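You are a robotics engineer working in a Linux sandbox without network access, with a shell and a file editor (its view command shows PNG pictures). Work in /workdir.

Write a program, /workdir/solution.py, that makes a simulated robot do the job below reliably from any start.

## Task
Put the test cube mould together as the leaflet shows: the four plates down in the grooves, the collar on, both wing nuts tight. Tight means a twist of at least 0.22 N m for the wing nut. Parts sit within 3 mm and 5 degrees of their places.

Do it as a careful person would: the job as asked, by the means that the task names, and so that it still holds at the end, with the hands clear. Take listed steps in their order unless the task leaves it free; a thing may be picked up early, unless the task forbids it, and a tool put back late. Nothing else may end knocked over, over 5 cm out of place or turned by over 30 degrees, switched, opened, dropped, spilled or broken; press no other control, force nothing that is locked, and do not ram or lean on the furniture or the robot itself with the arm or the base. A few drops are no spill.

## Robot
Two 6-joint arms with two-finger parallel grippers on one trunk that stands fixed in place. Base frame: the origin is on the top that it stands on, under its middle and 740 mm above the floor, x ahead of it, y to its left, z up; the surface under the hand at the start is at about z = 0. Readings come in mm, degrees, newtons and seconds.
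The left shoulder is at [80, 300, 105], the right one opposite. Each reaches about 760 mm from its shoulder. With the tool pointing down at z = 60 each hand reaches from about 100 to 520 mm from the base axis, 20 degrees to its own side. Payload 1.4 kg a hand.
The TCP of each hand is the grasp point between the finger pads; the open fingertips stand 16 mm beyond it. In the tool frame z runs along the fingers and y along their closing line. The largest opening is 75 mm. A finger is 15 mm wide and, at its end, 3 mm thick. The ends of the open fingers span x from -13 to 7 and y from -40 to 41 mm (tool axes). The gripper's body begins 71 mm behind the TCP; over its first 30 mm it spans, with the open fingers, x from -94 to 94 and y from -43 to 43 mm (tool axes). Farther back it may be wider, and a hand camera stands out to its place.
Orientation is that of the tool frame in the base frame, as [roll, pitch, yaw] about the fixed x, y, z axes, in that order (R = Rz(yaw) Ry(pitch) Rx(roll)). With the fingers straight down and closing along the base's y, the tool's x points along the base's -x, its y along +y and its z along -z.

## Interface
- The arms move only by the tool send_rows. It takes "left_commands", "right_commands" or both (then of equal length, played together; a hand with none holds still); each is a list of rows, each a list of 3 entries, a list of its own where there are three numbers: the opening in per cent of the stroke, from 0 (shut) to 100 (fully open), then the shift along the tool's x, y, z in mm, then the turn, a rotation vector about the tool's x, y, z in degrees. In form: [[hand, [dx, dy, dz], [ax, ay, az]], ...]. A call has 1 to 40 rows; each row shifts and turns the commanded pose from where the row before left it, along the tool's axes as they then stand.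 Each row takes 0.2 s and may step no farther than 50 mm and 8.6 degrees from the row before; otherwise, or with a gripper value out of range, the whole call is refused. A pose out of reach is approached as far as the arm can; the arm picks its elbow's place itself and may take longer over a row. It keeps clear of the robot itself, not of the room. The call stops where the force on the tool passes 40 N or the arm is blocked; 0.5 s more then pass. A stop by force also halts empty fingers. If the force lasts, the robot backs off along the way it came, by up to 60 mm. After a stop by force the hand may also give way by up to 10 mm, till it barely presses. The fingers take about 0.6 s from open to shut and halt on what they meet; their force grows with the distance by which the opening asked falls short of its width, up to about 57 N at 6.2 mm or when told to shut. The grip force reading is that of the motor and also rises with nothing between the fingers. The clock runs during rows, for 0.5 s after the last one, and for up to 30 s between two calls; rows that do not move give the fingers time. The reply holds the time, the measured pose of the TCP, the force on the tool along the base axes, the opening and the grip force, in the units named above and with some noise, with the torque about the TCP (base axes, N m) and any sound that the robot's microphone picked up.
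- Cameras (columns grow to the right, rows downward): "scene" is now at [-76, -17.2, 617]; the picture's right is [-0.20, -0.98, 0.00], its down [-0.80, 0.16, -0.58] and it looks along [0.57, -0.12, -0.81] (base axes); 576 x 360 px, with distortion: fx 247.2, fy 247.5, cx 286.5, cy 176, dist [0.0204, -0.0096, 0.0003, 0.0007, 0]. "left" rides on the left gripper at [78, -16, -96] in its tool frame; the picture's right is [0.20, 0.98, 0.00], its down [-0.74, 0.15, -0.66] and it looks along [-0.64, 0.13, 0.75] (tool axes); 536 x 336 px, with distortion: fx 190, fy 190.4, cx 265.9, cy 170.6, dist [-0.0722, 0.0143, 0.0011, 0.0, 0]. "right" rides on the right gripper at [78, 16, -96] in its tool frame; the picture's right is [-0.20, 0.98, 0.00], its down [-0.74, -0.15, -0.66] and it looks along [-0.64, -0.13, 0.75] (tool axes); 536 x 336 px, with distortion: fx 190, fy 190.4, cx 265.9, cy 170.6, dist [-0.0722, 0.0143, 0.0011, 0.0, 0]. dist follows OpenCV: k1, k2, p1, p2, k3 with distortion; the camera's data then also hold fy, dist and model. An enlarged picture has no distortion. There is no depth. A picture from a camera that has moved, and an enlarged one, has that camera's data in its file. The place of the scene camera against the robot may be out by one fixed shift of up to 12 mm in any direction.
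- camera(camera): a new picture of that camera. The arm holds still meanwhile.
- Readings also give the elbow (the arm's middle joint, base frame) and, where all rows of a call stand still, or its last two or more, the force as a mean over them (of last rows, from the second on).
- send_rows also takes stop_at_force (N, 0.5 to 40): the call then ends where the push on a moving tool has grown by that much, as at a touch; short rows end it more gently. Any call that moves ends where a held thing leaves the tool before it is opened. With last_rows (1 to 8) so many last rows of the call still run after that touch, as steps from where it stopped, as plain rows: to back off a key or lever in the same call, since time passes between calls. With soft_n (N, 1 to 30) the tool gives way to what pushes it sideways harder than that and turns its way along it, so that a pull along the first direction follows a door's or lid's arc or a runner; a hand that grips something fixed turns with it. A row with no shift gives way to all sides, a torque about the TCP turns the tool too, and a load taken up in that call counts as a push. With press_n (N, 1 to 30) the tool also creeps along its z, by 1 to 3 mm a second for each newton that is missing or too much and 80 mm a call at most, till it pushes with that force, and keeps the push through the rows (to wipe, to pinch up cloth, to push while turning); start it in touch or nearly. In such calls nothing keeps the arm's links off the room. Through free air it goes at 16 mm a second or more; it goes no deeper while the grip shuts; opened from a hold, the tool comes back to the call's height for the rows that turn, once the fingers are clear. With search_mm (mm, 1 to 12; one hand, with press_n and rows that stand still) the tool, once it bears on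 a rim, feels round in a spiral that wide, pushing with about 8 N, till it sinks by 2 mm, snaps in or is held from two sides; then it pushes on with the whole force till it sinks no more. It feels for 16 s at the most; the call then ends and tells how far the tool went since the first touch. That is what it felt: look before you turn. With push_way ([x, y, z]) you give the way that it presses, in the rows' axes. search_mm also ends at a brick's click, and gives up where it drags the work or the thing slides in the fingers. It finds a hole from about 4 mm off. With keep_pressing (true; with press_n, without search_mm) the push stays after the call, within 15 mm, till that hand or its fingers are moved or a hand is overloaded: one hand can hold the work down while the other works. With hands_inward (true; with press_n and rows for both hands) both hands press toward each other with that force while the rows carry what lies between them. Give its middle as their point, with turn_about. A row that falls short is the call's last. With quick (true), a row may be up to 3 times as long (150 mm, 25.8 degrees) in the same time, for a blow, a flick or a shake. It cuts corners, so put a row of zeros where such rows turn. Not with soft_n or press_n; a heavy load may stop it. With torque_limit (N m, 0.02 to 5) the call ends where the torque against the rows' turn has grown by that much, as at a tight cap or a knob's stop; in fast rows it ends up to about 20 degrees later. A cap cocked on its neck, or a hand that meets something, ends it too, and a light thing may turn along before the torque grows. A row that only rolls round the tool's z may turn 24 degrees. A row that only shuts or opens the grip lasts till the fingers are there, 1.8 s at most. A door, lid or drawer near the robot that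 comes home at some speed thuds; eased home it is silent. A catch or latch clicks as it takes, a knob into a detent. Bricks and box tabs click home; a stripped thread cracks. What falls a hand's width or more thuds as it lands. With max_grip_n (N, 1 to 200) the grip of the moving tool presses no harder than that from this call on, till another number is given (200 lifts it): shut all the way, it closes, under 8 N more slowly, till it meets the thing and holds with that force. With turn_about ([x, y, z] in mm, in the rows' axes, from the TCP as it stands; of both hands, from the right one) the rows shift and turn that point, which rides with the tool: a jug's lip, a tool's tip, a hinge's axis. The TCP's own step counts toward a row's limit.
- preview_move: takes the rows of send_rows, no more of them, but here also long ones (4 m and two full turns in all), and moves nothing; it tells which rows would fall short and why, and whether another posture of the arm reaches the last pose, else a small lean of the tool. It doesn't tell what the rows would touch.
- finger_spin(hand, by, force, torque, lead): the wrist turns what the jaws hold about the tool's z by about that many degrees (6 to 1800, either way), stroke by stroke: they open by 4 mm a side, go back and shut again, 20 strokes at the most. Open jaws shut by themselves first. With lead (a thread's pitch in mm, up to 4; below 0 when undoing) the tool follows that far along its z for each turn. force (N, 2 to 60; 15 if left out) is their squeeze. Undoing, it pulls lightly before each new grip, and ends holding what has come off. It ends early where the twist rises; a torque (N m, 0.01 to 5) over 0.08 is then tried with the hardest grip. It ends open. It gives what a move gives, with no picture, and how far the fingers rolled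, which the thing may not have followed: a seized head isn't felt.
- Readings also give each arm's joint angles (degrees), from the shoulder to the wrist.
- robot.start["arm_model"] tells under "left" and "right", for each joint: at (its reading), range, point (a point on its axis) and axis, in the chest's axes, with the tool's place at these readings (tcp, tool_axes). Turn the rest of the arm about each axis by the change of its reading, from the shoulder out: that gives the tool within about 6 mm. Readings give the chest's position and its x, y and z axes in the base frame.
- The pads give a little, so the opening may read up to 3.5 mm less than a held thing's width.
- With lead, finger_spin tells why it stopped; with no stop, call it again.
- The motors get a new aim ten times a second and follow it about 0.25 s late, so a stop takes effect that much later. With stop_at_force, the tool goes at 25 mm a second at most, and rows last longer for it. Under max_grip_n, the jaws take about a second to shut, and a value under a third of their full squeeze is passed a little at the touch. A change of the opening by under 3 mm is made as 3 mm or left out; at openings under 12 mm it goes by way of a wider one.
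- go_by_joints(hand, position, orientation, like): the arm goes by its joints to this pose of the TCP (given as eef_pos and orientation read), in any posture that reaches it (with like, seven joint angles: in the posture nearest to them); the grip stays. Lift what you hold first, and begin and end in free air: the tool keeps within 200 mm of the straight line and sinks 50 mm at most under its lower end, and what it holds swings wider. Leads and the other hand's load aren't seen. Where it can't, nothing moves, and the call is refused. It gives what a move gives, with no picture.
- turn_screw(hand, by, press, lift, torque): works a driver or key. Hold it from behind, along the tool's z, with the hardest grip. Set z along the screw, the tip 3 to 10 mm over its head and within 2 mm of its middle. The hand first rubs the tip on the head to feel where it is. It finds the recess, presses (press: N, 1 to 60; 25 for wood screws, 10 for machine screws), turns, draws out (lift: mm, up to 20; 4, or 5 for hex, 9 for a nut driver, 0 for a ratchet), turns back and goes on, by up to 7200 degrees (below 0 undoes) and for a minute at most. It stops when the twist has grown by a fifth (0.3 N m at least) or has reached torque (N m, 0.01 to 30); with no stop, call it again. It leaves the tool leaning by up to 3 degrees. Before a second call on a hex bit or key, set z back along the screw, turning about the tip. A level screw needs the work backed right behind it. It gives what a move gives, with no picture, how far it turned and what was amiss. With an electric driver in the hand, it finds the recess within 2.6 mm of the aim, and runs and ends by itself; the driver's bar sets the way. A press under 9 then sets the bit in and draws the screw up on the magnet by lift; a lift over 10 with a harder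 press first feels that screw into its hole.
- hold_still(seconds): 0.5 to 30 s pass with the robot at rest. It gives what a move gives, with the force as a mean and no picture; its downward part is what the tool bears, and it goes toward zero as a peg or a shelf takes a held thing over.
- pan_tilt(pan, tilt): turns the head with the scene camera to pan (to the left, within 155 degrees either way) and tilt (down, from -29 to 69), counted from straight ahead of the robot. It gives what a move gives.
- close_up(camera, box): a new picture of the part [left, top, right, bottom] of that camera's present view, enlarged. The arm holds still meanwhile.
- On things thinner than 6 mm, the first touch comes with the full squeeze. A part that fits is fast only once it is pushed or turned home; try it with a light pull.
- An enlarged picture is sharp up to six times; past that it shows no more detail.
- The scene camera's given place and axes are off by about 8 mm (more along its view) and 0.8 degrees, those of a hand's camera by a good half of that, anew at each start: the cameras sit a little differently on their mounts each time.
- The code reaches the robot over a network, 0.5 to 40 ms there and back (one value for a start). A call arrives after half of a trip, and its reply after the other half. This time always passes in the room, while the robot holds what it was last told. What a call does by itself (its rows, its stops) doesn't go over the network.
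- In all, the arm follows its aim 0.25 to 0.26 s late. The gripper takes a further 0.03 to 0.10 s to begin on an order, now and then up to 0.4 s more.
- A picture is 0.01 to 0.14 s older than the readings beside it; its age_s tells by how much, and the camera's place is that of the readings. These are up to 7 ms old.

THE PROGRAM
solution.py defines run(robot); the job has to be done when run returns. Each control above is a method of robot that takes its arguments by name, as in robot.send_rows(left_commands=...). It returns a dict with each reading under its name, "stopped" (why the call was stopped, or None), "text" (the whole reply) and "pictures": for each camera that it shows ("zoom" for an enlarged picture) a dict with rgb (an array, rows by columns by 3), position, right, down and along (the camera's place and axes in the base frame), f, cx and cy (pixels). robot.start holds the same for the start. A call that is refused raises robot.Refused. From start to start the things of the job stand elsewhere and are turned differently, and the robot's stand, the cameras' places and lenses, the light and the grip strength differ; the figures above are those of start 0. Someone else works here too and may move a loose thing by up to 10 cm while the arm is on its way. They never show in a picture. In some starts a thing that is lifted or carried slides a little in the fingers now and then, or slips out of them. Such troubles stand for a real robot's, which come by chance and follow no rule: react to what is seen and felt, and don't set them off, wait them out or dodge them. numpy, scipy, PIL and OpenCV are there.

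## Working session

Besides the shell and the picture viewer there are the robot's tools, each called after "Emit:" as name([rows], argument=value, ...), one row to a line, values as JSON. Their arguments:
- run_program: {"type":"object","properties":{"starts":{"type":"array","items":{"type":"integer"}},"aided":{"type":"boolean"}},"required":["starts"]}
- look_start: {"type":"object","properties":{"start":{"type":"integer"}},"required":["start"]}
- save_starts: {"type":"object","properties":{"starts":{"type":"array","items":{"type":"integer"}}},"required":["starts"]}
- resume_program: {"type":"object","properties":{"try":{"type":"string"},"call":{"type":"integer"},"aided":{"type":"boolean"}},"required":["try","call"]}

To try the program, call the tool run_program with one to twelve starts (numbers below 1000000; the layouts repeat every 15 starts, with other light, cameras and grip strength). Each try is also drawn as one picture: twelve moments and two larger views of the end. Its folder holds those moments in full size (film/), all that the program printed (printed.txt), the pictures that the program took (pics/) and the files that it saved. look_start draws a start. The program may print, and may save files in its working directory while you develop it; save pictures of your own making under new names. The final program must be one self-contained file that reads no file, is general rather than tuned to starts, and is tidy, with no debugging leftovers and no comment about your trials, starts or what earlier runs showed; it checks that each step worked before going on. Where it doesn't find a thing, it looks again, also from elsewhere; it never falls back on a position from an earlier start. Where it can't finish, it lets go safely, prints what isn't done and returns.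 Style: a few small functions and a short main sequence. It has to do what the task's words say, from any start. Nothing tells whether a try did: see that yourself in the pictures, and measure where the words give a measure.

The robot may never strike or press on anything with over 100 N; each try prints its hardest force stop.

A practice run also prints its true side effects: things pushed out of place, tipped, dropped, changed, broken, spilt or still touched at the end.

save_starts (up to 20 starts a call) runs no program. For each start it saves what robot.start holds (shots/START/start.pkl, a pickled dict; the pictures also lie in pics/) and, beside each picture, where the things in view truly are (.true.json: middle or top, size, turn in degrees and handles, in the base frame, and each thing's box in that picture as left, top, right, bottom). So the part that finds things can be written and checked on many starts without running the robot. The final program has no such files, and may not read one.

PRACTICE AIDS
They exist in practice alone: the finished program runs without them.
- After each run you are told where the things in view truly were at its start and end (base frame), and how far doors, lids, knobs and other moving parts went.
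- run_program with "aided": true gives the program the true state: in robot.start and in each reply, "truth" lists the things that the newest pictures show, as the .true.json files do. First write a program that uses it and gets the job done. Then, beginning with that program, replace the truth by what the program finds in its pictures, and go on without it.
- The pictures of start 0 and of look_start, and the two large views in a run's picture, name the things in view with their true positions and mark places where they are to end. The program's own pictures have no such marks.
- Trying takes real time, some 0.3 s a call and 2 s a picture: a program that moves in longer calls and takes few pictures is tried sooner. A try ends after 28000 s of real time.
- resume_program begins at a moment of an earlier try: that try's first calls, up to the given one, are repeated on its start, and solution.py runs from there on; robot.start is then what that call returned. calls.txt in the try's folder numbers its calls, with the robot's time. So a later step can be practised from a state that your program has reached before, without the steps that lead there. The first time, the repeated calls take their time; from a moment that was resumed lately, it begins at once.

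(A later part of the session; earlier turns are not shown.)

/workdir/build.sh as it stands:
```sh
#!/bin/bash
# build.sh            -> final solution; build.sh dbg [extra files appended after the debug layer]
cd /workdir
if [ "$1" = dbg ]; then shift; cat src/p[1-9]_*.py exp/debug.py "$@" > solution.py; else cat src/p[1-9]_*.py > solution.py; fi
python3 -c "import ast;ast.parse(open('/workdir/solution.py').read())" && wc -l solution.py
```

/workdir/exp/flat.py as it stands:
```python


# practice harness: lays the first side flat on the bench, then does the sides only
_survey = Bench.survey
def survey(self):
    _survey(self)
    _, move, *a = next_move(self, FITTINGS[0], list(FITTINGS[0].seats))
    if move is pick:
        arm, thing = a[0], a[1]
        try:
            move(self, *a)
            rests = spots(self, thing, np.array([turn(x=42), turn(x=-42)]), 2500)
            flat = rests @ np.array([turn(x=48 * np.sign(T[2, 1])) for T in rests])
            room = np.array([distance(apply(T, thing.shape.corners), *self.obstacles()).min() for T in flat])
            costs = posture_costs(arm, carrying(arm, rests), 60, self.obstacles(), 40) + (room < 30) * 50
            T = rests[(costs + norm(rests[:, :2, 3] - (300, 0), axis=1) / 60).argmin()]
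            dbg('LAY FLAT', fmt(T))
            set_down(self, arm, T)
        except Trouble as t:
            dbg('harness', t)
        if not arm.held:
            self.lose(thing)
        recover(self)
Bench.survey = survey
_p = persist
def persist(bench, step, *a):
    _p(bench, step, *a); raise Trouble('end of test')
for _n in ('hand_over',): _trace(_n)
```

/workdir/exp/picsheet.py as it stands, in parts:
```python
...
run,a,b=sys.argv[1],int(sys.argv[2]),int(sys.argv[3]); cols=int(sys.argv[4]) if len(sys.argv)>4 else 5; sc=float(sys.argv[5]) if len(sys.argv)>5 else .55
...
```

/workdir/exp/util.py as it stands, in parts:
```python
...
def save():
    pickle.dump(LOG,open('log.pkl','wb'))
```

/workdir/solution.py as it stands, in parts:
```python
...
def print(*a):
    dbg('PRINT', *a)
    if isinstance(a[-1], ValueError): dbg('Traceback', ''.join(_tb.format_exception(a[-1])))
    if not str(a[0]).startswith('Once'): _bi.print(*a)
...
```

```bash
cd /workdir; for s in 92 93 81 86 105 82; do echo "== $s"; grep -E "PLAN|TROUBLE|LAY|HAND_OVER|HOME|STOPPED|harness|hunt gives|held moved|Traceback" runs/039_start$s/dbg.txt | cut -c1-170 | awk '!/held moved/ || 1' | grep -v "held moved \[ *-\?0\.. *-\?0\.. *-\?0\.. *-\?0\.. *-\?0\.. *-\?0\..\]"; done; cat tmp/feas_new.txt
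```

```text
== 92
[61 t123] PLAN 0.0 pick left side(403.9,262.2,0.2|0.2,0.0,59.2) g0 0.7s
[73 t147] held moved [-1.   0.1 -0.1 -0.2  0.1  0.6] w 8.7
[73 t147] LAY FLAT (384.1,73.9,6.1|-42.0,0.0,-25.3)
[86 t172] TROUBLE the side is not where it was
[86 t172] harness the side is not where it was
[103 t202] hunt gives  94.7s
[103 t202] PLAN 14.3 pick left side(389.6,80.1,10.4|-90.0,0.0,-26.1) g30 4.8s
[107 t241] TROUBLE the side stands another way round
[108 t243] PLAN 19.2 pick left side(386.9,81.5,8.5|90.1,1.9,153.4) g15 8.0s
[122 t266] PLAN 35.9 hand_over left (444.2,-55.8,136.8|31.5,-21.3,55.3) g49 10.7s
[122 t266] HAND_OVER  left (444.2,-55.8,136.8|31.5,-21.3,55.3) g49
[125 t285] held moved [-0.2  0.1  1.1  0.2 -0.5  0.5] w 50.4
[129 t298] TROUBLE the side stands another way round
[129 t298] PLAN 17.2 hand_over left (374.2,-109.3,121.8|-38.9,32.2,-139.3) g42 5.4s
[129 t298] HAND_OVER  left (374.2,-109.3,121.8|-38.9,32.2,-139.3) g42
[146 t342] held moved [ 0.5  0.2  0.3  0.6 -1.4  0.3] w 9.0
[146 t342] PLAN 2.3 insert right  (0.0,-29.5,8.0|0.0,0.0,0.0) 0.5s
[156 t379] held moved [ 1.3  0.1  6.4  0.2 -5.5 -0.3] w 8.7
[168 t415] HOME side
[168 t415] PLAN 0.0 pick left side(183.8,380.4,0.0|0.0,-0.0,-89.9) g6 0.1s
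[182 t450] PLAN 1.3 insert left  (0.0,29.5,8.0|0.0,0.0,180.0) 0.1s
[187 t465] held moved [-0.2  0.1  8.2  0.3  0.2  0.3] w 8.7
[200 t510] HOME side
[200 t510] TROUBLE end of test
== 93
[36 t51] PLAN 0.0 pick left side(349.4,429.1,0.1|0.2,-0.1,92.9) g6 0.6s
[51 t85] LAY FLAT (402.8,-87.1,6.1|42.0,0.0,-131.1)
[67 t118] TROUBLE the side is not where it was
[67 t118] harness the side is not where it was
[86 t159] hunt gives  80.6s
[86 t159] PLAN 19.3 pick left side(391.1,-76.2,10.6|95.6,-0.1,-131.9) g17 19.4s
[101 t207] held moved [ 0.6 -0.1  1.3  0.1  0.5  0. ] w 49.8
[101 t207] PLAN 16.2 hand_over left (407.4,-86.2,146.4|29.9,-9.9,5.6) g0 5.2s
[101 t207] HAND_OVER  left (407.4,-86.2,146.4|29.9,-9.9,5.6) g0
[105 t232] held moved [-1.1  0.2  6.7 -0.2 -5.5  0.3] w 49.8
[118 t257] PLAN 2.3 insert right  (0.0,-29.5,8.0|0.0,0.0,0.0) 0.4s
[136 t316] HOME side
[136 t316] PLAN 0.3 pick left side(513.2,282.0,0.1|0.1,-0.2,100.0) g0 0.1s
[150 t351] held moved [ 0.6  0.2  0.2 -0.3 -1.2  0.4] w 9.0
[150 t351] PLAN 1.3 insert left  (0.0,29.5,8.0|0.0,0.0,180.0) 0.1s
[156 t371] held moved [ 0.5 -0.3  5.7 -0.1 -1.6  0.2] w 9.0
[167 t407] HOME side
[167 t407] TROUBLE end of test
== 81
[39 t90] PLAN 0.4 pick left side(125.9,99.7,0.2|0.2,0.1,-46.0) g1 0.6s
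[53 t129] held moved [-1.2  0.2  0.2 -0.4  0.1  0.2] w 8.7
[53 t129] LAY FLAT (258.5,152.6,6.1|-42.0,0.0,21.2)
[68 t156] TROUBLE the side is not where it was
[68 t156] harness the side is not where it was
[84 t195] hunt gives  95.7s
[84 t195] PLAN 14.2 pick left side(249.2,168.8,10.4|-90.0,0.1,21.0) g30 17.1s
[88 t238] TROUBLE the side stands another way round
[89 t241] PLAN 15.3 pick left side(251.7,166.3,8.7|93.4,-0.6,-159.4) g15 8.6s
[102 t264] held moved [-0.2 -0.3  0.3  0.3 -1.5 -0.1] w 50.1
[102 t264] PLAN 13.0 hand_over left (258.8,-105.6,116.2|50.0,-29.6,22.1) g2 8.7s
[102 t264] HAND_OVER  left (258.8,-105.6,116.2|50.0,-29.6,22.1) g2
[111 t303] TROUBLE the side stands another way round
[112 t306] PLAN 13.4 hand_over left (327.1,164.9,217.0|-64.5,50.3,132.2) g8 9.2s
[112 t306] HAND_OVER  left (327.1,164.9,217.0|-64.5,50.3,132.2) g8
[132 t379] PLAN 2.8 insert right  (0.0,-29.5,8.0|0.0,0.0,0.0) 1.0s
[150 t441] HOME side
[150 t441] PLAN 0.6 pick right side(1.7,-139.9,-0.0|0.0,-0.2,-122.9) g2 0.2s
[161 t467] PLAN 1.8 insert right  (0.0,29.5,8.0|0.0,0.0,180.0) 0.1s
[177 t530] held moved [-1.5 -0.   4.7 -0.  -1.9 -0. ] w 8.7
[190 t577] HOME side
[190 t577] TROUBLE end of test
== 86
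[55 t119] PLAN 0.0 pick left side(371.9,261.4,0.1|0.2,0.2,15.0) g0 0.5s
[67 t144] LAY FLAT (275.1,142.2,6.1|-42.0,0.0,-2.2)
[80 t166] TROUBLE the side is not where it was
[80 t166] harness the side is not where it was
[99 t197] hunt gives  93.4s
[99 t197] PLAN 23.6 pick left side(274.6,152.6,10.7|-95.7,0.2,-2.3) g32 13.3s
[103 t240] TROUBLE the side stands another way round
[104 t242] PLAN 18.4 pick left side(272.7,151.7,11.5|95.9,-0.2,177.7) g15 9.4s
[121 t270] held moved [ 0.  -0.3  0.9  0.2 -1.   0.1] w 49.9
[121 t270] PLAN 16.0 hand_over left (281.0,-15.4,109.4|24.4,-16.0,19.2) g2 10.7s
[121 t270] HAND_OVER  left (281.0,-15.4,109.4|24.4,-16.0,19.2) g2
[127 t301] TROUBLE the side stands another way round
[127 t301] PLAN 24.6 hand_over left (248.0,178.7,126.8|-29.5,38.9,-137.6) g8 8.7s
[127 t301] HAND_OVER  left (248.0,178.7,126.8|-29.5,38.9,-137.6) g8
[144 t348] PLAN 14.3 set_down right (293.7,-47.5,0.0|0.0,0.0,-6.9) 7.7s
[161 t411] PLAN 3.1 pick right side(292.0,-48.9,0.1|0.2,0.1,-6.4) g1 0.5s
[172 t433] PLAN 4.0 insert right  (0.0,-29.5,8.0|0.0,0.0,0.0) 0.4s
[188 t478] HOME side
[188 t478] PLAN 0.2 pick left side(274.3,475.7,-0.0|0.1,0.1,-20.2) g6 0.1s
[200 t505] PLAN 1.3 insert left  (0.0,29.5,8.0|0.0,0.0,180.0) 0.1s
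[218 t550] HOME side
[218 t550] TROUBLE end of test
== 105
[49 t114] PLAN 0.0 pick left side(120.3,44.6,0.2|0.1,0.0,97.6) g6 0.4s
[61 t142] held moved [ 1.8 -0.  -3.8  0.   0.2 -0.2] w 8.8
[61 t142] LAY FLAT (223.5,-9.3,6.1|-42.0,0.0,98.9)
[73 t162] TROUBLE the side is not where it was
[73 t162] harness the side is not where it was
[93 t211] hunt gives  107.6s
[93 t211] PLAN 20.0 pick right side(223.3,-11.2,10.0|-96.9,0.1,97.7) g19 14.1s
[110 t279] PLAN 18.3 hand_over right (502.6,-0.6,173.2|-49.9,-34.0,-0.3) g46 6.3s
[110 t279] HAND_OVER  right (502.6,-0.6,173.2|-49.9,-34.0,-0.3) g46
[125 t319] PLAN 2.3 insert left  (0.0,-29.5,8.0|0.0,0.0,0.0) 0.6s
[144 t384] HOME side
[144 t384] PLAN 0.0 pick left side(352.5,363.2,-0.2|0.2,-0.1,-171.9) g6 0.1s
[154 t402] PLAN 1.3 insert left  (0.0,29.5,8.0|0.0,0.0,180.0) 0.1s
[172 t452] HOME side
[172 t452] TROUBLE end of test
== 82
[28 t47] PLAN 0.0 pick right side(127.4,28.0,0.1|0.2,-0.1,-88.8) g6 1.7s
[41 t71] held moved [ 1.6  0.2 -0.1  0.2 -1.3 -0.1] w 8.8
[41 t71] LAY FLAT (287.3,-97.3,6.1|42.0,0.0,-27.7)
[75 t156] hunt gives  67.8s
[75 t156] PLAN 0.7 pick right side(291.8,-98.2,-0.6|0.1,0.0,-28.4) g0 0.9s
[88 t204] PLAN 2.3 insert right  (0.0,-29.5,8.0|0.0,0.0,0.0) 2.2s
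[105 t259] HOME side
[105 t259] PLAN 0.4 pick left side(254.5,188.4,-0.0|0.5,-0.0,61.2) g7 0.4s
[117 t292] PLAN 1.3 insert left  (0.0,29.5,8.0|0.0,0.0,180.0) 0.1s
[135 t340] HOME side
[135 t340] TROUBLE end of test
036_start105/states/*_side2.pkl side:lg6(0)/0°[0] DOWN0 side:lg0(0)/0°[1] in[2] side:lg6(0)/0°[0] in[1] plate:rg11(0)/39°[2] in[1] plate:rg7(0)/13°[8] in[7] plate:rg7(0)/13°[9] in[6] plate:rg6(0)/0°[9] in[9] collar:rg1(0)/13°[1] in[2] nut:lg16(65)/26°[2] in[1] nut:lg20(117)/26°[27] DOWN90 nut:rg17(78)/35°[3] in[1] 39s
036_start106/states/*_side2.pkl side:lg0(0)/0°[0] in[1] side:lg6(0)/0°[0] in[1] plate:lg0(0)/0°[0] in[1] plate:lg6(0)/0°[0] in[1] plate:lg7(0)/13°[1] in[2] plate:lg9(0)/26°[2] in[2] collar:lg0(0)/0°[1] in[2] nut:lg31(-91)/4°[23] DOWN90 nut:lg25(72)/42°[4] in[2] nut:lg50(-84)/5°[31] DOWN90 nut:lg32(-78)/35°[13] DOWN33 nut:lg38(0)/0°[3] in[4] 92s
036_start92/states/*_side2.pkl side:lg0(0)/0°[0] in[1] side:lg6(0)/0°[0] in[1] plate:lg6(0)/0°[0] in[1] plate:rg1(0)/13°[1] in[2] plate:rg1(0)/13°[1] in[2] plate:rg0(0)/0°[3] in[4] collar:rg6(0)/0°[1] in[2] nut:lg16(65)/25°[2] in[1] nut:lg33(-65)/24°[11] DOWN25 nut:rg11(0)/0°[0] in[1] 32s
036_start93/states/*_side2.pkl side:lg6(0)/0°[0] in[1] side:lg0(0)/0°[0] in[1] plate:rg6(0)/0°[0] in[1] plate:lg9(0)/26°[1] in[1] plate:rg7(0)/13°[1] in[2] plate:lg11(0)/39°[1] in[1] collar:lg0(0)/0°[1] in[2] nut:lg51(-72)/18°[11] DOWN25 nut:rg38(0)/0°[0] in[1] nut:lg34(-52)/37°[10] DOWN14 nut:lg11(0)/0°[1] in[2] 58s
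036_start94/states/*_side2.pkl side:lg6(0)/0°[0] in[1] side:lg0(0)/0°[0] in[1] plate:rg6(0)/0°[1] in[1] plate:rg7(0)/13°[1] in[2] plate:rg6(0)/0°[2] in[1] plate:rg8(0)/13°[3] in[3] collar:rg0(0)/0°[1] in[2] nut:rg15(52)/38°[2] in[1] nut:lg51(-72)/21°[11] DOWN25 nut:lg38(0)/0°[1] in[2] 66s
036_start35/states/*_side2.pkl side:lg6(0)/0°[0] in[1] side:lg3(0)/26°[1] in[1] plate:lg0(0)/0°[0] in[1] plate:lg0(0)/0°[0] in[1] plate:lg1(0)/13°[1] in[2] plate:lg1(0)/13°[1] in[2] collar:lg6(0)/0°[1] in[2] nut:lg25(72)/18°[2] in[1] SHOVE nut l [ 52. 123.] tilt 12 nut:lg33(-65)/26°[11] DOWN25 nut:lg11(0)/0°[1] in[2] 64s
036_start81/states/*_side2.pkl side:lg1(0)/13°[0] in[1] side:rg2(0)/13°[1] in[2] plate:rg7(0)/13°[0] in[1] plate:rg7(0)/13°[0] in[1] plate:rg9(0)/26°[1] in[2] plate:rg11(0)/39°[1] in[1] SHOVE collar r [-124.   20.] tilt 35 collar:rg20(0)/13°[11] DOWN0 collar:rg6(0)/0°[1] in[3] nut:rg15(52)/38°[2] in[1] nut:lg15(52)/35°[2] in[1] 42s
036_start82/states/*_side2.pkl side:rg6(0)/0°[0] in[1] side:lg7(0)/13°[0] in[1] plate:rg9(0)/26°[2] in[1] plate:rg6(0)/0°[7] in[5] plate:rg6(0)/0°[9] in[7] plate:rg10(0)/26°[11] DOWN0 plate:rg11(0)/39°[2] in[2] collar:rg0(0)/0°[1] in[2] nut:lg15(52)/38°[2] in[1] nut:lg15(52)/39°[4] in[3] 29s
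036_start128/states/*_side2.pkl side:lg0(0)/0°[0] in[1] side:lg6(0)/0°[0] in[1] plate:lg1(0)/13°[0] in[1] plate:lg1(0)/13°[0] in[2] plate:lg1(0)/13°[0] in[1] plate:lg5(0)/39°[1] in[2] collar:lg0(0)/0°[1] in[2] nut:rg15(52)/39°[2] in[1] SHOVE nut l [43. 34.] tilt 26 nut:lg17(78)/12°[3] in[1] 29s
038_start129/states/*_side2.pkl side:rg1(0)/13°[1] in[1] side:lg6(0)/0°[8] DOWN0 side:rg6(0)/0°[0] in[1] plate:rg0(0)/0°[0] in[1] plate:rg0(0)/0°[1] in[1] plate:rg1(0)/13°[1] in[2] plate:rg2(0)/13°[3] in[3] collar:rg0(0)/0°[1] in[2] nut:lg25(72)/19°[3] in[1] nut:rg17(78)/11°[14] DOWN33 nut:rg11(0)/0°[1] in[2] 44s
036_start100/states/*_side2.pkl side:lg7(0)/13°[0] in[1] side:lg2(0)/13°[1] in[2] plate:lg0(0)/0°[0] in[1] plate:lg0(0)/0°[0] in[1] plate:lg5(0)/39°[1] in[1] plate:lg1(0)/13°[1] in[2] collar:rg0(0)/0°[9] DOWN0 collar:lg0(0)/0°[1] in[2] nut:lg15(52)/38°[2] DOWN14 nut:lg11(0)/0°[1] in[2] nut:lg15(52)/40°[2] in[1] 42s
036_start86/states/*_side2.pkl side:lg0(0)/0°[0] in[1] side:lg6(0)/0°[0] in[1] plate:lg7(0)/13°[0] in[1] plate:lg11(0)/39°[1] in[1] plate:rg11(0)/39°[1] in[1] plate:rg7(0)/13°[8] in[6] collar:rg3(0)/26°[2] in[3] nut:lg15(52)/37°[2] in[1] nut:lg34(-52)/38°[11] DOWN14 nut:lg36(-26)/26°[2] in[2] 29s
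036_start72/states/*_side2.pkl side:lg7(0)/13°[0] in[1] side:rg1(0)/13°[0] in[1] plate:rg6(0)/0°[0] in[1] plate:rg6(0)/0°[0] in[1] plate:rg8(0)/13°[3] in[3] plate:rg8(0)/13°[7] in[4] collar:rg0(0)/0°[1] in[2] nut:rg15(52)/38°[2] in[1] nut:rg15(52)/38°[2] in[1] 16s
034_start88/states/*_side2.pkl side:lg0(0)/0°[0] in[1] side:lg6(0)/0°[0] in[1] plate:rg7(0)/13°[2] in[2] plate:rg6(0)/0°[4] in[1] plate:rg6(0)/0°[4] in[1] plate:rg8(0)/13°[7] in[5] collar:rg7(0)/13°[1] in[2] nut:lg15(52)/39°[2] in[1] nut:lg15(52)/36°[2] in[1] 18s
034_start104/states/*_side2.pkl side:lg6(0)/0°[0] in[1] side:lg6(0)/0°[0] in[1] plate:rg0(0)/0°[0] in[1] plate:rg1(0)/13°[0] in[1] plate:rg1(0)/13°[1] in[2] plate:rg0(0)/0°[3] in[3] collar:rg0(0)/0°[1] in[2] nut:lg15(52)/35°[2] in[1] nut:rg29(-117)/27°[23] DOWN90 nut:rg17(78)/35°[3] in[2] 36s
```

```bash
cd /workdir && ./build.sh && rm -rf src_040 && cp -r src src_040 && cp solution.py tmp/final_040.py && python3 -m pyflakes solution.py 2>/dev/null; python3 -c "
import importlib.util,time
t=time.time();s=importlib.util.spec_from_file_location('s','solution.py');m=importlib.util.module_from_spec(s);s.loader.exec_module(m);print('ok',time.time()-t)"; awk 'length>150' solution.py | wc -l
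```

```text
2221 solution.py
ok 0.5384111404418945
0
```

Emit:
run_program(starts=[102,111,112,115,116,117,118,121,122,123,124,125])

```text
start 102: the program ran to its end; ended at 1770 s after 755 calls; force stops 0; side effects: none; picture: runs/040_start102/film.png
truly, at the start (base frame, mm): mould base middle [243.0, -132.0, 44.0], turned 174.0 degrees; grooved side middle [307.0, 155.0, 25.0], turned -95.0 degrees; grooved side middle [144.0, 161.0, 25.0], turned -80.0 degrees; cross plate middle [235.0, -324.0, 29.0], turned -90.0 degrees; cross plate middle [235.0, -368.0, 29.0], turned -90.0 degrees; cross plate middle [235.0, -412.0, 29.0], turned -90.0 degrees; cross plate middle [235.0, -456.0, 29.0], turned -90.0 degrees; filling collar middle [463.0, -446.0, 10.0], turned 161.0 degrees; wing nut middle [246.0, 236.0, 8.0], turned -30.0 degrees; wing nut middle [401.0, 8.0, 8.0], turned -110.0 degrees; leaflet middle [607.0, -28.0, 133.0], turned -81.0 degrees
truly, at the end (base frame, mm): mould base middle [288.0, -195.0, 44.0], turned 154.0 degrees; grooved side middle [301.0, -168.0, 33.0], turned -26.0 degrees; grooved side middle [275.0, -221.0, 33.0], turned 153.0 degrees; cross plate middle [363.0, -232.0, 33.0], turned -26.0 degrees; cross plate middle [213.0, -158.0, 33.0], turned -26.0 degrees; cross plate middle [313.0, -207.0, 33.0], turned -27.0 degrees; cross plate middle [263.0, -183.0, 33.0], turned -26.0 degrees; filling collar middle [288.0, -195.0, 68.0], turned 154.0 degrees; wing nut middle [180.0, -141.0, 90.0], turned -65.0 degrees; wing nut middle [395.0, -249.0, 90.0], turned 109.0 degrees
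Once more: the base is not where it was
The mould is together and both nuts are tight.

start 111: the program ran to its end; ended at 2104 s after 869 calls; force stops 0; side effects: none; picture: runs/040_start111/film.png
truly, at the start (base frame, mm): mould base middle [340.0, -79.0, 44.0], turned 117.0 degrees; grooved side middle [123.0, 98.0, 25.0], turned 134.0 degrees; grooved side middle [0.0, -142.0, 25.0], turned 58.0 degrees; cross plate middle [466.0, -346.0, 29.0], turned -45.0 degrees; cross plate middle [497.0, -377.0, 29.0], turned -45.0 degrees; cross plate middle [528.0, -408.0, 29.0], turned -45.0 degrees; cross plate middle [559.0, -439.0, 29.0], turned -45.0 degrees; filling collar middle [666.0, -278.0, 10.0], turned -73.0 degrees; wing nut middle [221.0, 66.0, 8.0], turned 153.0 degrees; wing nut middle [354.0, 126.0, 8.0], turned -76.0 degrees; leaflet middle [609.0, 149.0, 133.0], turned -44.0 degrees
truly, at the end (base frame, mm): mould base middle [341.0, -79.0, 44.0], turned 118.0 degrees; grooved side middle [315.0, -92.0, 33.0], turned 118.0 degrees; grooved side middle [367.0, -65.0, 33.0], turned -62.0 degrees; cross plate middle [354.0, -104.0, 33.0], turned -62.0 degrees; cross plate middle [302.0, -4.0, 33.0], turned -63.0 degrees; cross plate middle [328.0, -54.0, 33.0], turned -62.0 degrees; cross plate middle [379.0, -153.0, 33.0], turned -62.0 degrees; filling collar middle [341.0, -79.0, 68.0], turned -62.0 degrees; wing nut middle [285.0, 28.0, 90.0], turned -72.0 degrees; wing nut middle [396.0, -185.0, 90.0], turned 123.0 degrees; leaflet middle [609.0, 149.0, 133.0], turned -44.0 degrees
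The mould is together and both nuts are tight.

start 112: the program ran to its end; ended at 2161 s after 966 calls; force stops 0; side effects: none; picture: runs/040_start112/film.png
truly, at the start (base frame, mm): mould base middle [380.0, -42.0, 44.0], turned -27.0 degrees; grooved side middle [257.0, 191.0, 25.0], turned -117.0 degrees; grooved side middle [132.0, 27.0, 25.0], turned 92.0 degrees; cross plate middle [235.0, -224.0, 29.0], turned -90.0 degrees; cross plate middle [235.0, -268.0, 29.0], turned -90.0 degrees; cross plate middle [235.0, -312.0, 29.0], turned -90.0 degrees; cross plate middle [235.0, -356.0, 29.0], turned -90.0 degrees; filling collar middle [434.0, -328.0, 10.0], turned 3.0 degrees; wing nut middle [418.0, 273.0, 8.0], turned -8.0 degrees; wing nut middle [385.0, 115.0, 8.0], turned -147.0 degrees; leaflet middle [649.0, -51.0, 133.0], turned -88.0 degrees
truly, at the end (base frame, mm): mould base middle [380.0, -42.0, 44.0], turned -27.0 degrees; grooved side middle [393.0, -15.0, 33.0], turned -27.0 degrees; grooved side middle [367.0, -68.0, 33.0], turned 153.0 degrees; cross plate middle [405.0, -55.0, 33.0], turned -27.0 degrees; cross plate middle [355.0, -29.0, 33.0], turned -27.0 degrees; cross plate middle [455.0, -80.0, 33.0], turned 153.0 degrees; cross plate middle [306.0, -3.0, 33.0], turned -27.0 degrees; filling collar middle [380.0, -42.0, 68.0], turned -27.0 degrees; wing nut middle [273.0, 13.0, 90.0], turned -48.0 degrees; wing nut middle [487.0, -97.0, 90.0], turned -39.0 degrees
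Once more: the nut was not caught
The mould is together and both nuts are tight.

start 115: the program ran to its end; ended at 2252 s after 992 calls; force stops 0; side effects: none; picture: runs/040_start115/film.png
truly, at the start (base frame, mm): mould base middle [279.0, 200.0, 44.0], turned 150.0 degrees; grooved side middle [457.0, 526.0, 25.0], turned -18.0 degrees; grooved side middle [119.0, 533.0, 25.0], turned 26.0 degrees; cross plate middle [235.0, -24.0, 29.0], turned -90.0 degrees; cross plate middle [235.0, -68.0, 29.0], turned -90.0 degrees; cross plate middle [235.0, -112.0, 29.0], turned -90.0 degrees; cross plate middle [235.0, -156.0, 29.0], turned -90.0 degrees; filling collar middle [440.0, -141.0, 10.0], turned -16.0 degrees; wing nut middle [337.0, 417.0, 8.0], turned 7.0 degrees; wing nut middle [316.0, 491.0, 8.0], turned -85.0 degrees; leaflet middle [634.0, 166.0, 133.0], turned -83.0 degrees
truly, at the end (base frame, mm): mould base middle [279.0, 200.0, 44.0], turned 150.0 degrees; grooved side middle [294.0, 225.0, 33.0], turned -30.0 degrees; grooved side middle [265.0, 174.0, 33.0], turned 150.0 degrees; cross plate middle [255.0, 214.0, 33.0], turned 150.0 degrees; cross plate middle [303.0, 186.0, 33.0], turned 150.0 degrees; cross plate middle [352.0, 158.0, 33.0], turned -30.0 degrees; filling collar middle [279.0, 200.0, 68.0], turned 150.0 degrees; wing nut middle [383.0, 140.0, 90.0], turned -36.0 degrees; wing nut middle [175.0, 260.0, 90.0], turned -99.0 degrees; leaflet middle [634.0, 166.0, 133.0], turned -83.0 degrees
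Once more: the nut slipped out of the fingers
The mould is together and both nuts are tight.

start 116: the program ran to its end; ended at 2486 s after 1005 calls; force stops 0; side effects: none; picture: runs/040_start116/film.png
truly, at the start (base frame, mm): mould base middle [369.0, 36.0, 44.0], turned 173.0 degrees; grooved side middle [292.0, 466.0, 25.0], turned 158.0 degrees; grooved side middle [382.0, 251.0, 25.0], turned -167.0 degrees; cross plate middle [235.0, -124.0, 29.0], turned -90.0 degrees; filling collar middle [421.0, -219.0, 10.0], turned 10.0 degrees; wing nut middle [408.0, 346.0, 8.0], turned -86.0 degrees; leaflet middle [637.0, 126.0, 133.0], turned -88.0 degrees
truly, at the end (base frame, mm): mould base middle [371.0, 37.0, 44.0], turned 174.0 degrees; grooved side middle [374.0, 66.0, 33.0], turned -6.0 degrees; grooved side middle [368.0, 7.0, 33.0], turned 174.0 degrees; cross plate middle [399.0, 33.0, 33.0], turned 174.0 degrees; cross plate middle [455.0, 27.0, 33.0], turned 173.0 degrees; cross plate middle [288.0, 46.0, 33.0], turned -6.0 degrees; cross plate middle [343.0, 40.0, 33.0], turned -7.0 degrees; filling collar middle [371.0, 37.0, 68.0], turned -7.0 degrees; wing nut middle [252.0, 50.0, 90.0], turned 46.0 degrees; wing nut middle [490.0, 23.0, 90.0], turned -157.0 degrees; leaflet middle [637.0, 126.0, 133.0], turned -88.0 degrees
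The mould is together and both nuts are tight.

start 117: the program ran to its end; ended at 2047 s after 848 calls; force stops 0; side effects: none; picture: runs/040_start117/film.png
truly, at the start (base frame, mm): mould base middle [243.0, -132.0, 44.0], turned 174.0 degrees; grooved side middle [307.0, 155.0, 25.0], turned -95.0 degrees; grooved side middle [144.0, 161.0, 25.0], turned -80.0 degrees; cross plate middle [235.0, -324.0, 29.0], turned -90.0 degrees; cross plate middle [235.0, -368.0, 29.0], turned -90.0 degrees; cross plate middle [235.0, -412.0, 29.0], turned -90.0 degrees; cross plate middle [235.0, -456.0, 29.0], turned -90.0 degrees; filling collar middle [463.0, -446.0, 10.0], turned 161.0 degrees; wing nut middle [246.0, 236.0, 8.0], turned -30.0 degrees; wing nut middle [401.0, 8.0, 8.0], turned -110.0 degrees; leaflet middle [607.0, -28.0, 133.0], turned -81.0 degrees
truly, at the end (base frame, mm): mould base middle [243.0, -132.0, 44.0], turned 174.0 degrees; grooved side middle [246.0, -103.0, 33.0], turned -6.0 degrees; grooved side middle [240.0, -162.0, 33.0], turned 174.0 degrees; cross plate middle [327.0, -142.0, 33.0], turned -6.0 degrees; cross plate middle [271.0, -135.0, 33.0], turned -6.0 degrees; cross plate middle [160.0, -123.0, 33.0], turned -6.0 degrees; cross plate middle [215.0, -129.0, 33.0], turned -6.0 degrees; filling collar middle [243.0, -133.0, 68.0], turned 174.0 degrees; wing nut middle [124.0, -119.0, 90.0], turned -46.0 degrees; wing nut middle [362.0, -146.0, 90.0], turned 136.0 degrees
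Once more: the plate slipped out of the fingers
Once more: the right arm finds no free way
Once more: the right arm finds no free way
Once more: the nut is not where it was
The mould is together and both nuts are tight.

start 118: the program ran to its end; ended at 1799 s after 767 calls; force stops 0; side effects: none; picture: runs/040_start118/film.png
truly, at the start (base frame, mm): mould base middle [208.0, -39.0, 44.0], turned -45.0 degrees; grooved side middle [306.0, 254.0, 25.0], turned -87.0 degrees; grooved side middle [246.0, 295.0, 25.0], turned 99.0 degrees; cross plate middle [235.0, -224.0, 29.0], turned -90.0 degrees; cross plate middle [235.0, -268.0, 29.0], turned -90.0 degrees; cross plate middle [235.0, -312.0, 29.0], turned -90.0 degrees; cross plate middle [235.0, -356.0, 29.0], turned -90.0 degrees; filling collar middle [486.0, -340.0, 10.0], turned 157.0 degrees; wing nut middle [382.0, 296.0, 8.0], turned -174.0 degrees; wing nut middle [414.0, 162.0, 8.0], turned -63.0 degrees; leaflet middle [582.0, -16.0, 133.0], turned -100.0 degrees
truly, at the end (base frame, mm): mould base middle [209.0, -40.0, 44.0], turned -45.0 degrees; grooved side middle [188.0, -61.0, 33.0], turned 135.0 degrees; grooved side middle [230.0, -19.0, 33.0], turned -45.0 degrees; cross plate middle [150.0, 20.0, 33.0], turned -44.0 degrees; cross plate middle [189.0, -20.0, 33.0], turned -44.0 degrees; cross plate middle [268.0, -99.0, 33.0], turned -44.0 degrees; cross plate middle [229.0, -59.0, 33.0], turned -44.0 degrees; filling collar middle [209.0, -40.0, 68.0], turned -45.0 degrees; wing nut middle [124.0, 45.0, 90.0], turned -83.0 degrees; wing nut middle [294.0, -124.0, 90.0], turned 160.0 degrees
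Once more: the nut is not where it was
The mould is together and both nuts are tight.

start 121: the program ran to its end; ended at 2145 s after 865 calls; force stops 0; side effects: none; picture: runs/040_start121/film.png
truly, at the start (base frame, mm): mould base middle [350.0, 245.0, 44.0], turned 172.0 degrees; grooved side middle [325.0, 475.0, 25.0], turned -89.0 degrees; grooved side middle [141.0, 479.0, 25.0], turned 9.0 degrees; filling collar middle [428.0, 11.0, 10.0], turned -122.0 degrees; wing nut middle [491.0, 385.0, 8.0], turned 50.0 degrees; wing nut middle [437.0, 435.0, 8.0], turned 85.0 degrees; leaflet middle [672.0, 149.0, 133.0], turned -86.0 degrees
truly, at the end (base frame, mm): mould base middle [350.0, 245.0, 44.0], turned 172.0 degrees; grooved side middle [346.0, 216.0, 33.0], turned 172.0 degrees; grooved side middle [354.0, 275.0, 33.0], turned -8.0 degrees; cross plate middle [433.0, 234.0, 33.0], turned -8.0 degrees; filling collar middle [350.0, 246.0, 68.0], turned 172.0 degrees; wing nut middle [231.0, 262.0, 90.0], turned -5.0 degrees; wing nut middle [469.0, 229.0, 90.0], turned 159.0 degrees; leaflet middle [672.0, 149.0, 133.0], turned -86.0 degrees
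The mould is together and both nuts are tight.

start 122: the program ran to its end; ended at 1894 s after 826 calls; force stops 0; side effects: none; picture: runs/040_start122/film.png
truly, at the start (base frame, mm): mould base middle [282.0, 14.0, 44.0], turned 147.0 degrees; grooved side middle [404.0, 270.0, 25.0], turned -120.0 degrees; grooved side middle [177.0, 383.0, 25.0], turned 93.0 degrees; cross plate middle [235.0, -124.0, 29.0], turned -90.0 degrees; cross plate middle [235.0, -168.0, 29.0], turned -90.0 degrees; cross plate middle [235.0, -212.0, 29.0], turned -90.0 degrees; cross plate middle [235.0, -256.0, 29.0], turned -90.0 degrees; filling collar middle [416.0, -217.0, 10.0], turned 18.0 degrees; wing nut middle [266.0, 360.0, 8.0], turned 111.0 degrees; wing nut middle [294.0, 213.0, 8.0], turned -118.0 degrees; leaflet middle [665.0, 217.0, 133.0], turned -87.0 degrees
truly, at the end (base frame, mm): mould base middle [282.0, 14.0, 44.0], turned 147.0 degrees; grooved side middle [266.0, -11.0, 33.0], turned 147.0 degrees; grooved side middle [298.0, 39.0, 33.0], turned -33.0 degrees; cross plate middle [259.0, 29.0, 33.0], turned 147.0 degrees; cross plate middle [353.0, -32.0, 33.0], turned -33.0 degrees; cross plate middle [212.0, 59.0, 33.0], turned -33.0 degrees; cross plate middle [306.0, -1.0, 33.0], turned 147.0 degrees; filling collar middle [282.0, 14.0, 68.0], turned 147.0 degrees; wing nut middle [383.0, -51.0, 90.0], turned -15.0 degrees; wing nut middle [182.0, 79.0, 90.0], turned -70.0 degrees; leaflet middle [665.0, 217.0, 133.0], turned -87.0 degrees
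Once more: the right arm cannot reach that far
The mould is together and both nuts are tight.

start 123: the program ran to its end; ended at 1912 s after 798 calls; force stops 0; side effects: none; picture: runs/040_start123/film.png
truly, at the start (base frame, mm): mould base middle [166.0, 89.0, 44.0], turned -100.0 degrees; grooved side middle [331.0, 433.0, 25.0], turned -86.0 degrees; grooved side middle [495.0, 287.0, 25.0], turned -79.0 degrees; cross plate middle [235.0, -124.0, 29.0], turned -90.0 degrees; cross plate middle [235.0, -168.0, 29.0], turned -90.0 degrees; cross plate middle [235.0, -212.0, 29.0], turned -90.0 degrees; cross plate middle [235.0, -256.0, 29.0], turned -90.0 degrees; filling collar middle [351.0, 84.0, 10.0], turned -114.0 degrees; wing nut middle [351.0, 257.0, 8.0], turned 131.0 degrees; wing nut middle [196.0, 326.0, 8.0], turned 89.0 degrees; leaflet middle [675.0, 12.0, 133.0], turned -89.0 degrees
truly, at the end (base frame, mm): mould base middle [165.0, 89.0, 44.0], turned -100.0 degrees; grooved side middle [195.0, 84.0, 33.0], turned -100.0 degrees; grooved side middle [137.0, 94.0, 33.0], turned 80.0 degrees; cross plate middle [171.0, 117.0, 33.0], turned -100.0 degrees; cross plate middle [181.0, 172.0, 33.0], turned -100.0 degrees; cross plate middle [151.0, 6.0, 33.0], turned -100.0 degrees; cross plate middle [161.0, 61.0, 33.0], turned 80.0 degrees; filling collar middle [165.0, 89.0, 68.0], turned 80.0 degrees; wing nut middle [186.0, 207.0, 90.0], turned 42.0 degrees; wing nut middle [144.0, -29.0, 90.0], turned 50.0 degrees
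The mould is together and both nuts are tight.

start 124: the program ran to its end; ended at 1876 s after 782 calls; force stops 0; side effects: none; picture: runs/040_start124/film.png
truly, at the start (base frame, mm): mould base middle [214.0, 20.0, 44.0], turned -86.0 degrees; grooved side middle [365.0, 277.0, 25.0], turned -1.0 degrees; grooved side middle [216.0, 352.0, 25.0], turned -93.0 degrees; cross plate middle [235.0, -224.0, 29.0], turned -90.0 degrees; cross plate middle [235.0, -268.0, 29.0], turned -90.0 degrees; cross plate middle [235.0, -312.0, 29.0], turned -90.0 degrees; cross plate middle [235.0, -356.0, 29.0], turned -90.0 degrees; filling collar middle [439.0, -203.0, 10.0], turned -73.0 degrees; wing nut middle [413.0, 43.0, 8.0], turned -116.0 degrees; wing nut middle [353.0, 200.0, 8.0], turned 118.0 degrees; leaflet middle [664.0, 71.0, 133.0], turned -92.0 degrees
truly, at the end (base frame, mm): mould base middle [215.0, 19.0, 44.0], turned -86.0 degrees; grooved side middle [244.0, 22.0, 33.0], turned -86.0 degrees; grooved side middle [185.0, 17.0, 33.0], turned 94.0 degrees; cross plate middle [208.0, 103.0, 33.0], turned 95.0 degrees; cross plate middle [217.0, -9.0, 33.0], turned -85.0 degrees; cross plate middle [221.0, -65.0, 33.0], turned -85.0 degrees; cross plate middle [212.0, 47.0, 33.0], turned 95.0 degrees; filling collar middle [215.0, 19.0, 68.0], turned -86.0 degrees; wing nut middle [224.0, -100.0, 90.0], turned 40.0 degrees; wing nut middle [205.0, 139.0, 90.0], turned -48.0 degrees
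Once more: the right arm cannot reach that far
Once more: the nut is not where it was
The mould is together and both nuts are tight.

start 125: the program ran to its end; ended at 2334 s after 954 calls; force stops 0; side effects: none; picture: runs/040_start125/film.png
truly, at the start (base frame, mm): mould base middle [267.0, 290.0, 44.0], turned -93.0 degrees; grooved side middle [439.0, 664.0, 25.0], turned -116.0 degrees; grooved side middle [31.0, 590.0, 25.0], turned 123.0 degrees; cross plate middle [235.0, 76.0, 29.0], turned -90.0 degrees; cross plate middle [235.0, 32.0, 29.0], turned -90.0 degrees; cross plate middle [235.0, -12.0, 29.0], turned -90.0 degrees; cross plate middle [235.0, -56.0, 29.0], turned -90.0 degrees; filling collar middle [458.0, 122.0, 10.0], turned -72.0 degrees; wing nut middle [410.0, 378.0, 8.0], turned 174.0 degrees; leaflet middle [681.0, 346.0, 133.0], turned -91.0 degrees
truly, at the end (base frame, mm): mould base middle [268.0, 289.0, 44.0], turned -93.0 degrees; grooved side middle [239.0, 290.0, 33.0], turned 87.0 degrees; grooved side middle [298.0, 287.0, 33.0], turned -93.0 degrees; cross plate middle [273.0, 373.0, 33.0], turned -93.0 degrees; cross plate middle [265.0, 205.0, 33.0], turned -93.0 degrees; cross plate middle [267.0, 261.0, 33.0], turned -93.0 degrees; cross plate middle [270.0, 317.0, 33.0], turned 87.0 degrees; filling collar middle [268.0, 288.0, 68.0], turned 87.0 degrees; wing nut middle [263.0, 169.0, 90.0], turned 93.0 degrees; wing nut middle [274.0, 408.0, 90.0], turned 27.0 degrees; leaflet middle [681.0, 346.0, 133.0], turned -91.0 degrees
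Once more: the side slipped out of the fingers
Once more: the left arm fell short of its aim
Once more: the left arm fell short of its aim
Once more: the left arm fell short of its aim
Once more: the nut slipped out of the fingers
The mould is together and both nuts are tight.
```

```bash
cd /workdir; ls runs/040_start121 runs/040_start121/film; python3 - <<'E'
from PIL import Image
import glob
for s in (121,):
    print(Image.open(f'runs/040_start{s}/film.png').size)
    for f in sorted(glob.glob(f'runs/040_start{s}/film/*'))[-3:]: print(f,Image.open(f).size)
E
```

```text
runs/040_start121:
calls.txt
film
film.png
pics
printed.txt
solution.py

runs/040_start121/film:
00_0s.png
01_63s.png
02_118s.png
03_225s.png
04_368s.png
05_510s.png
06_781s.png
07_1017s.png
08_1261s.png
09_1567s.png
10_1835s.png
11_2145s.png
(1280, 1000)
runs/040_start121/film/09_1567s.png (640, 400)
runs/040_start121/film/10_1835s.png (640, 400)
runs/040_start121/film/11_2145s.png (640, 400)
```

View /workdir/runs/040_start102/film.png

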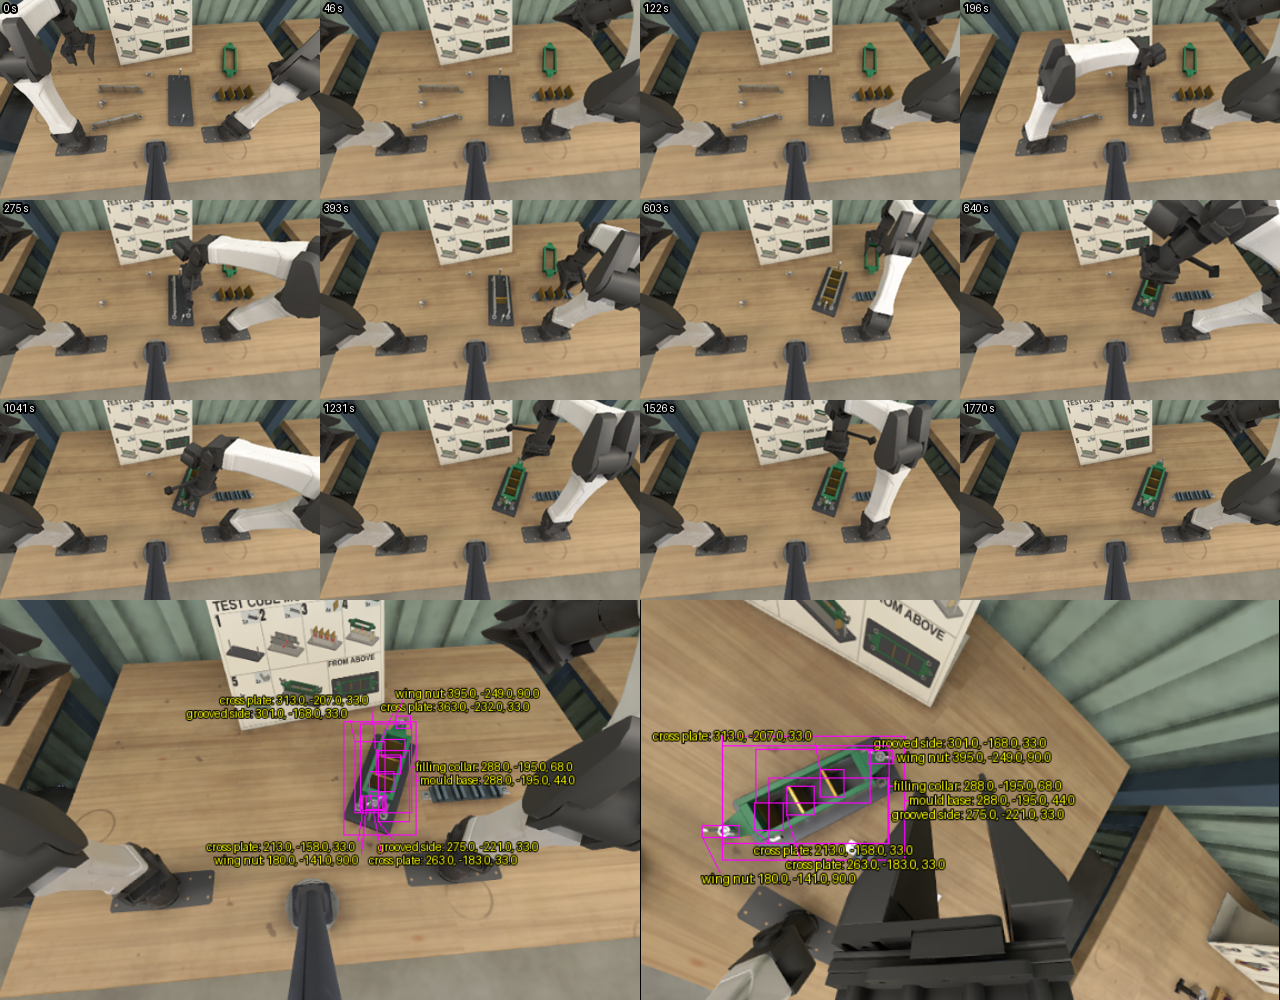

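```bash
cd /workdir && cat exp/picsheet.py; awk '$2>393 && $2<560' runs/040_start102/calls.txt | awk '{printf "%s:%s:%s ", $1,$2,substr($4,1,1)}'; echo; python3 - <<'E'
from PIL import Image
import glob
ims=[]
for s in (115,121):
    for f in sorted(glob.glob(f'runs/040_start{s}/film/*'))[6:]:
        ims.append(Image.open(f).convert('RGB').resize((426,266)))
W=Image.new('RGB',(426*3,266*4))
for k,im in enumerate(ims): W.paste(im,(426*(k%3),266*(k//3)))
W.save('tmp/b.png')
E
```

```text
import sys,glob,os,json
from PIL import Image,ImageDraw
run,a,b=sys.argv[1],int(sys.argv[2]),int(sys.argv[3]); cols=int(sys.argv[4]) if len(sys.argv)>4 else 5; sc=float(sys.argv[5]) if len(sys.argv)>5 else .55
calls=[(int(l.split()[0]),l.split()[1]) for l in open(f'runs/{run}/calls.txt') if 'close_up' in l]
fs=sorted((int(os.path.basename(f).split('_')[0]),f) for f in glob.glob(f'runs/{run}/pics/*zoom.png'))
assert len(fs)==len(calls),(len(fs),len(calls))
fs=[(n,t,p,f) for (n,t),(p,f) in zip(calls,fs) if a<=n<=b]
w,h=int(536*sc),int(336*sc)
M=Image.new('RGB',(w*cols,h*((len(fs)+cols-1)//cols)))
for k,(n,t,p,f) in enumerate(fs):
    im=Image.open(f).convert('RGB').resize((w,h),Image.LANCZOS); d=ImageDraw.Draw(im); j=json.load(open(f[:-3]+'json'))
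    s=f"{n} p{p} t{float(t):.0f} {[round(x) for x in j['position']]}"
    d.rectangle((0,0,6*len(s)+4,12),fill='black'); d.text((2,0),s,fill='yellow'); M.paste(im,(k%cols*w,k//cols*h))
M.save('tmp/a.png'); print(len(fs),M.size)
151:394.0:s 152:395.8:s 153:397.1:s 154:399.5:s 155:399.5:c 156:407.6:s 157:407.7:c 158:410.9:s 159:410.9:c 160:411.4:c 161:413.5:s 162:413.6:c 163:416.0:s 164:417.2:s 165:418.6:s 166:427.1:s 167:435.7:s 168:439.6:s 169:440.9:s 170:443.3:s 171:443.3:c 172:445.8:s 173:451.3:s 174:451.4:c 175:454.2:s 176:454.3:c 177:455.9:s 178:457.1:s 179:458.9:s 180:460.3:s 181:462.6:s 182:462.6:c 183:472.6:s 184:472.7:c 185:474.8:s 186:474.8:c 187:475.3:c 188:477.3:s 189:478.4:s 190:478.5:c 191:480.8:s 192:482.0:s 193:483.3:s 194:484.5:s 195:493.0:s 196:501.6:s 197:505.7:s 198:507.0:s 199:509.4:s 200:509.4:c 201:511.1:s 202:519.8:s 203:521.5:s 204:521.6:c 205:523.3:s 206:524.4:s 207:525.5:s 208:527.4:s 209:528.6:s 210:529.7:s 211:531.0:s 212:533.4:s 213:533.4:c 214:540.0:s 215:540.1:c 216:543.0:s 217:543.1:c 218:543.5:c 219:545.5:s 220:546.7:s 221:547.8:s 222:547.8:c 223:550.0:s 224:551.2:s 225:552.6:s 226:553.7:s 
```

View /workdir/tmp/b.png

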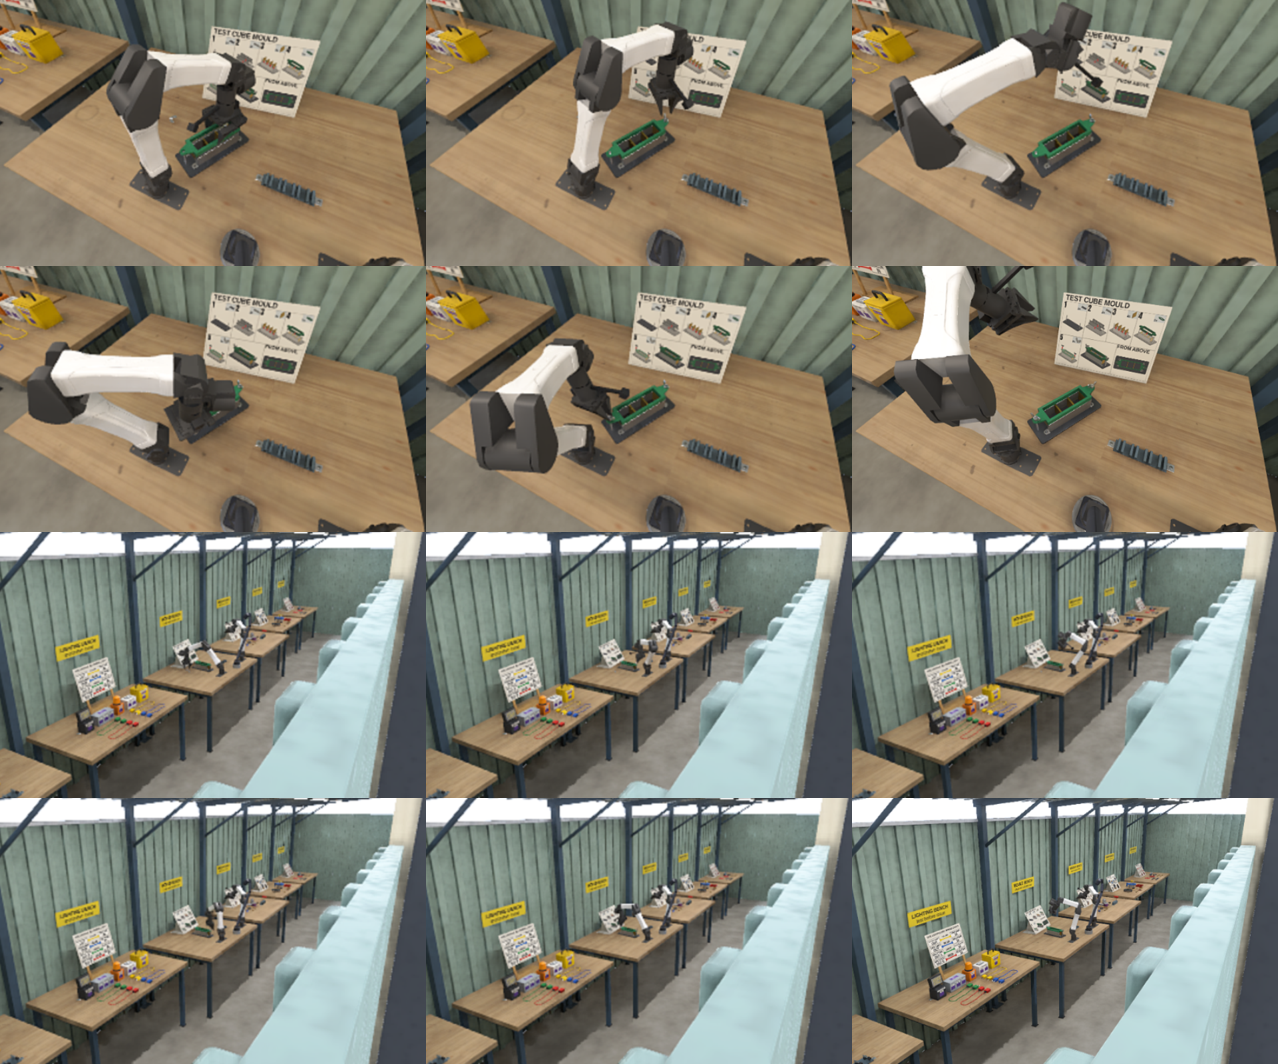

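```bash
cd /workdir && grep -n "close_up" runs/040_start102/calls.txt | awk '{split($1,a,":"); if ($2>560 && $2<640) printf "%s:%s ", a[2], $2}'; echo; python3 - 040_start102 222 262 5 .48 < exp/picsheet.py; cp tmp/a.png tmp/c.png;  awk '$2>590 && $2<790 && /close_up/ {printf "%s:%s ", $1,$2}' runs/040_start121/calls.txt; echo; awk '$2>590 && $2<810 && /close_up/ {printf "%s:%s ", $1,$2}' runs/040_start115/calls.txt
```

```text
232:578.6 235:586.5 237:589.6 247:602.6 250:614.3 251:614.7 254:629.6 255:629.9 
12 (1285, 483)
223:591.3 226:600.9 228:603.7 237:615.7 241:635.9 243:638.0 244:638.5 246:640.5 256:671.0 260:689.5 262:692.4 273:706.2 276:717.1 278:721.0 279:721.4 281:723.3 289:755.2 292:771.8 294:774.3 306:789.2 
250:620.3 254:643.0 256:646.2 267:660.3 269:674.5 278:686.4 284:714.0 286:717.1 298:732.5 300:740.2 302:742.4 303:742.8 305:744.7 314:779.1 317:790.6 319:793.1 329:805.7 
```

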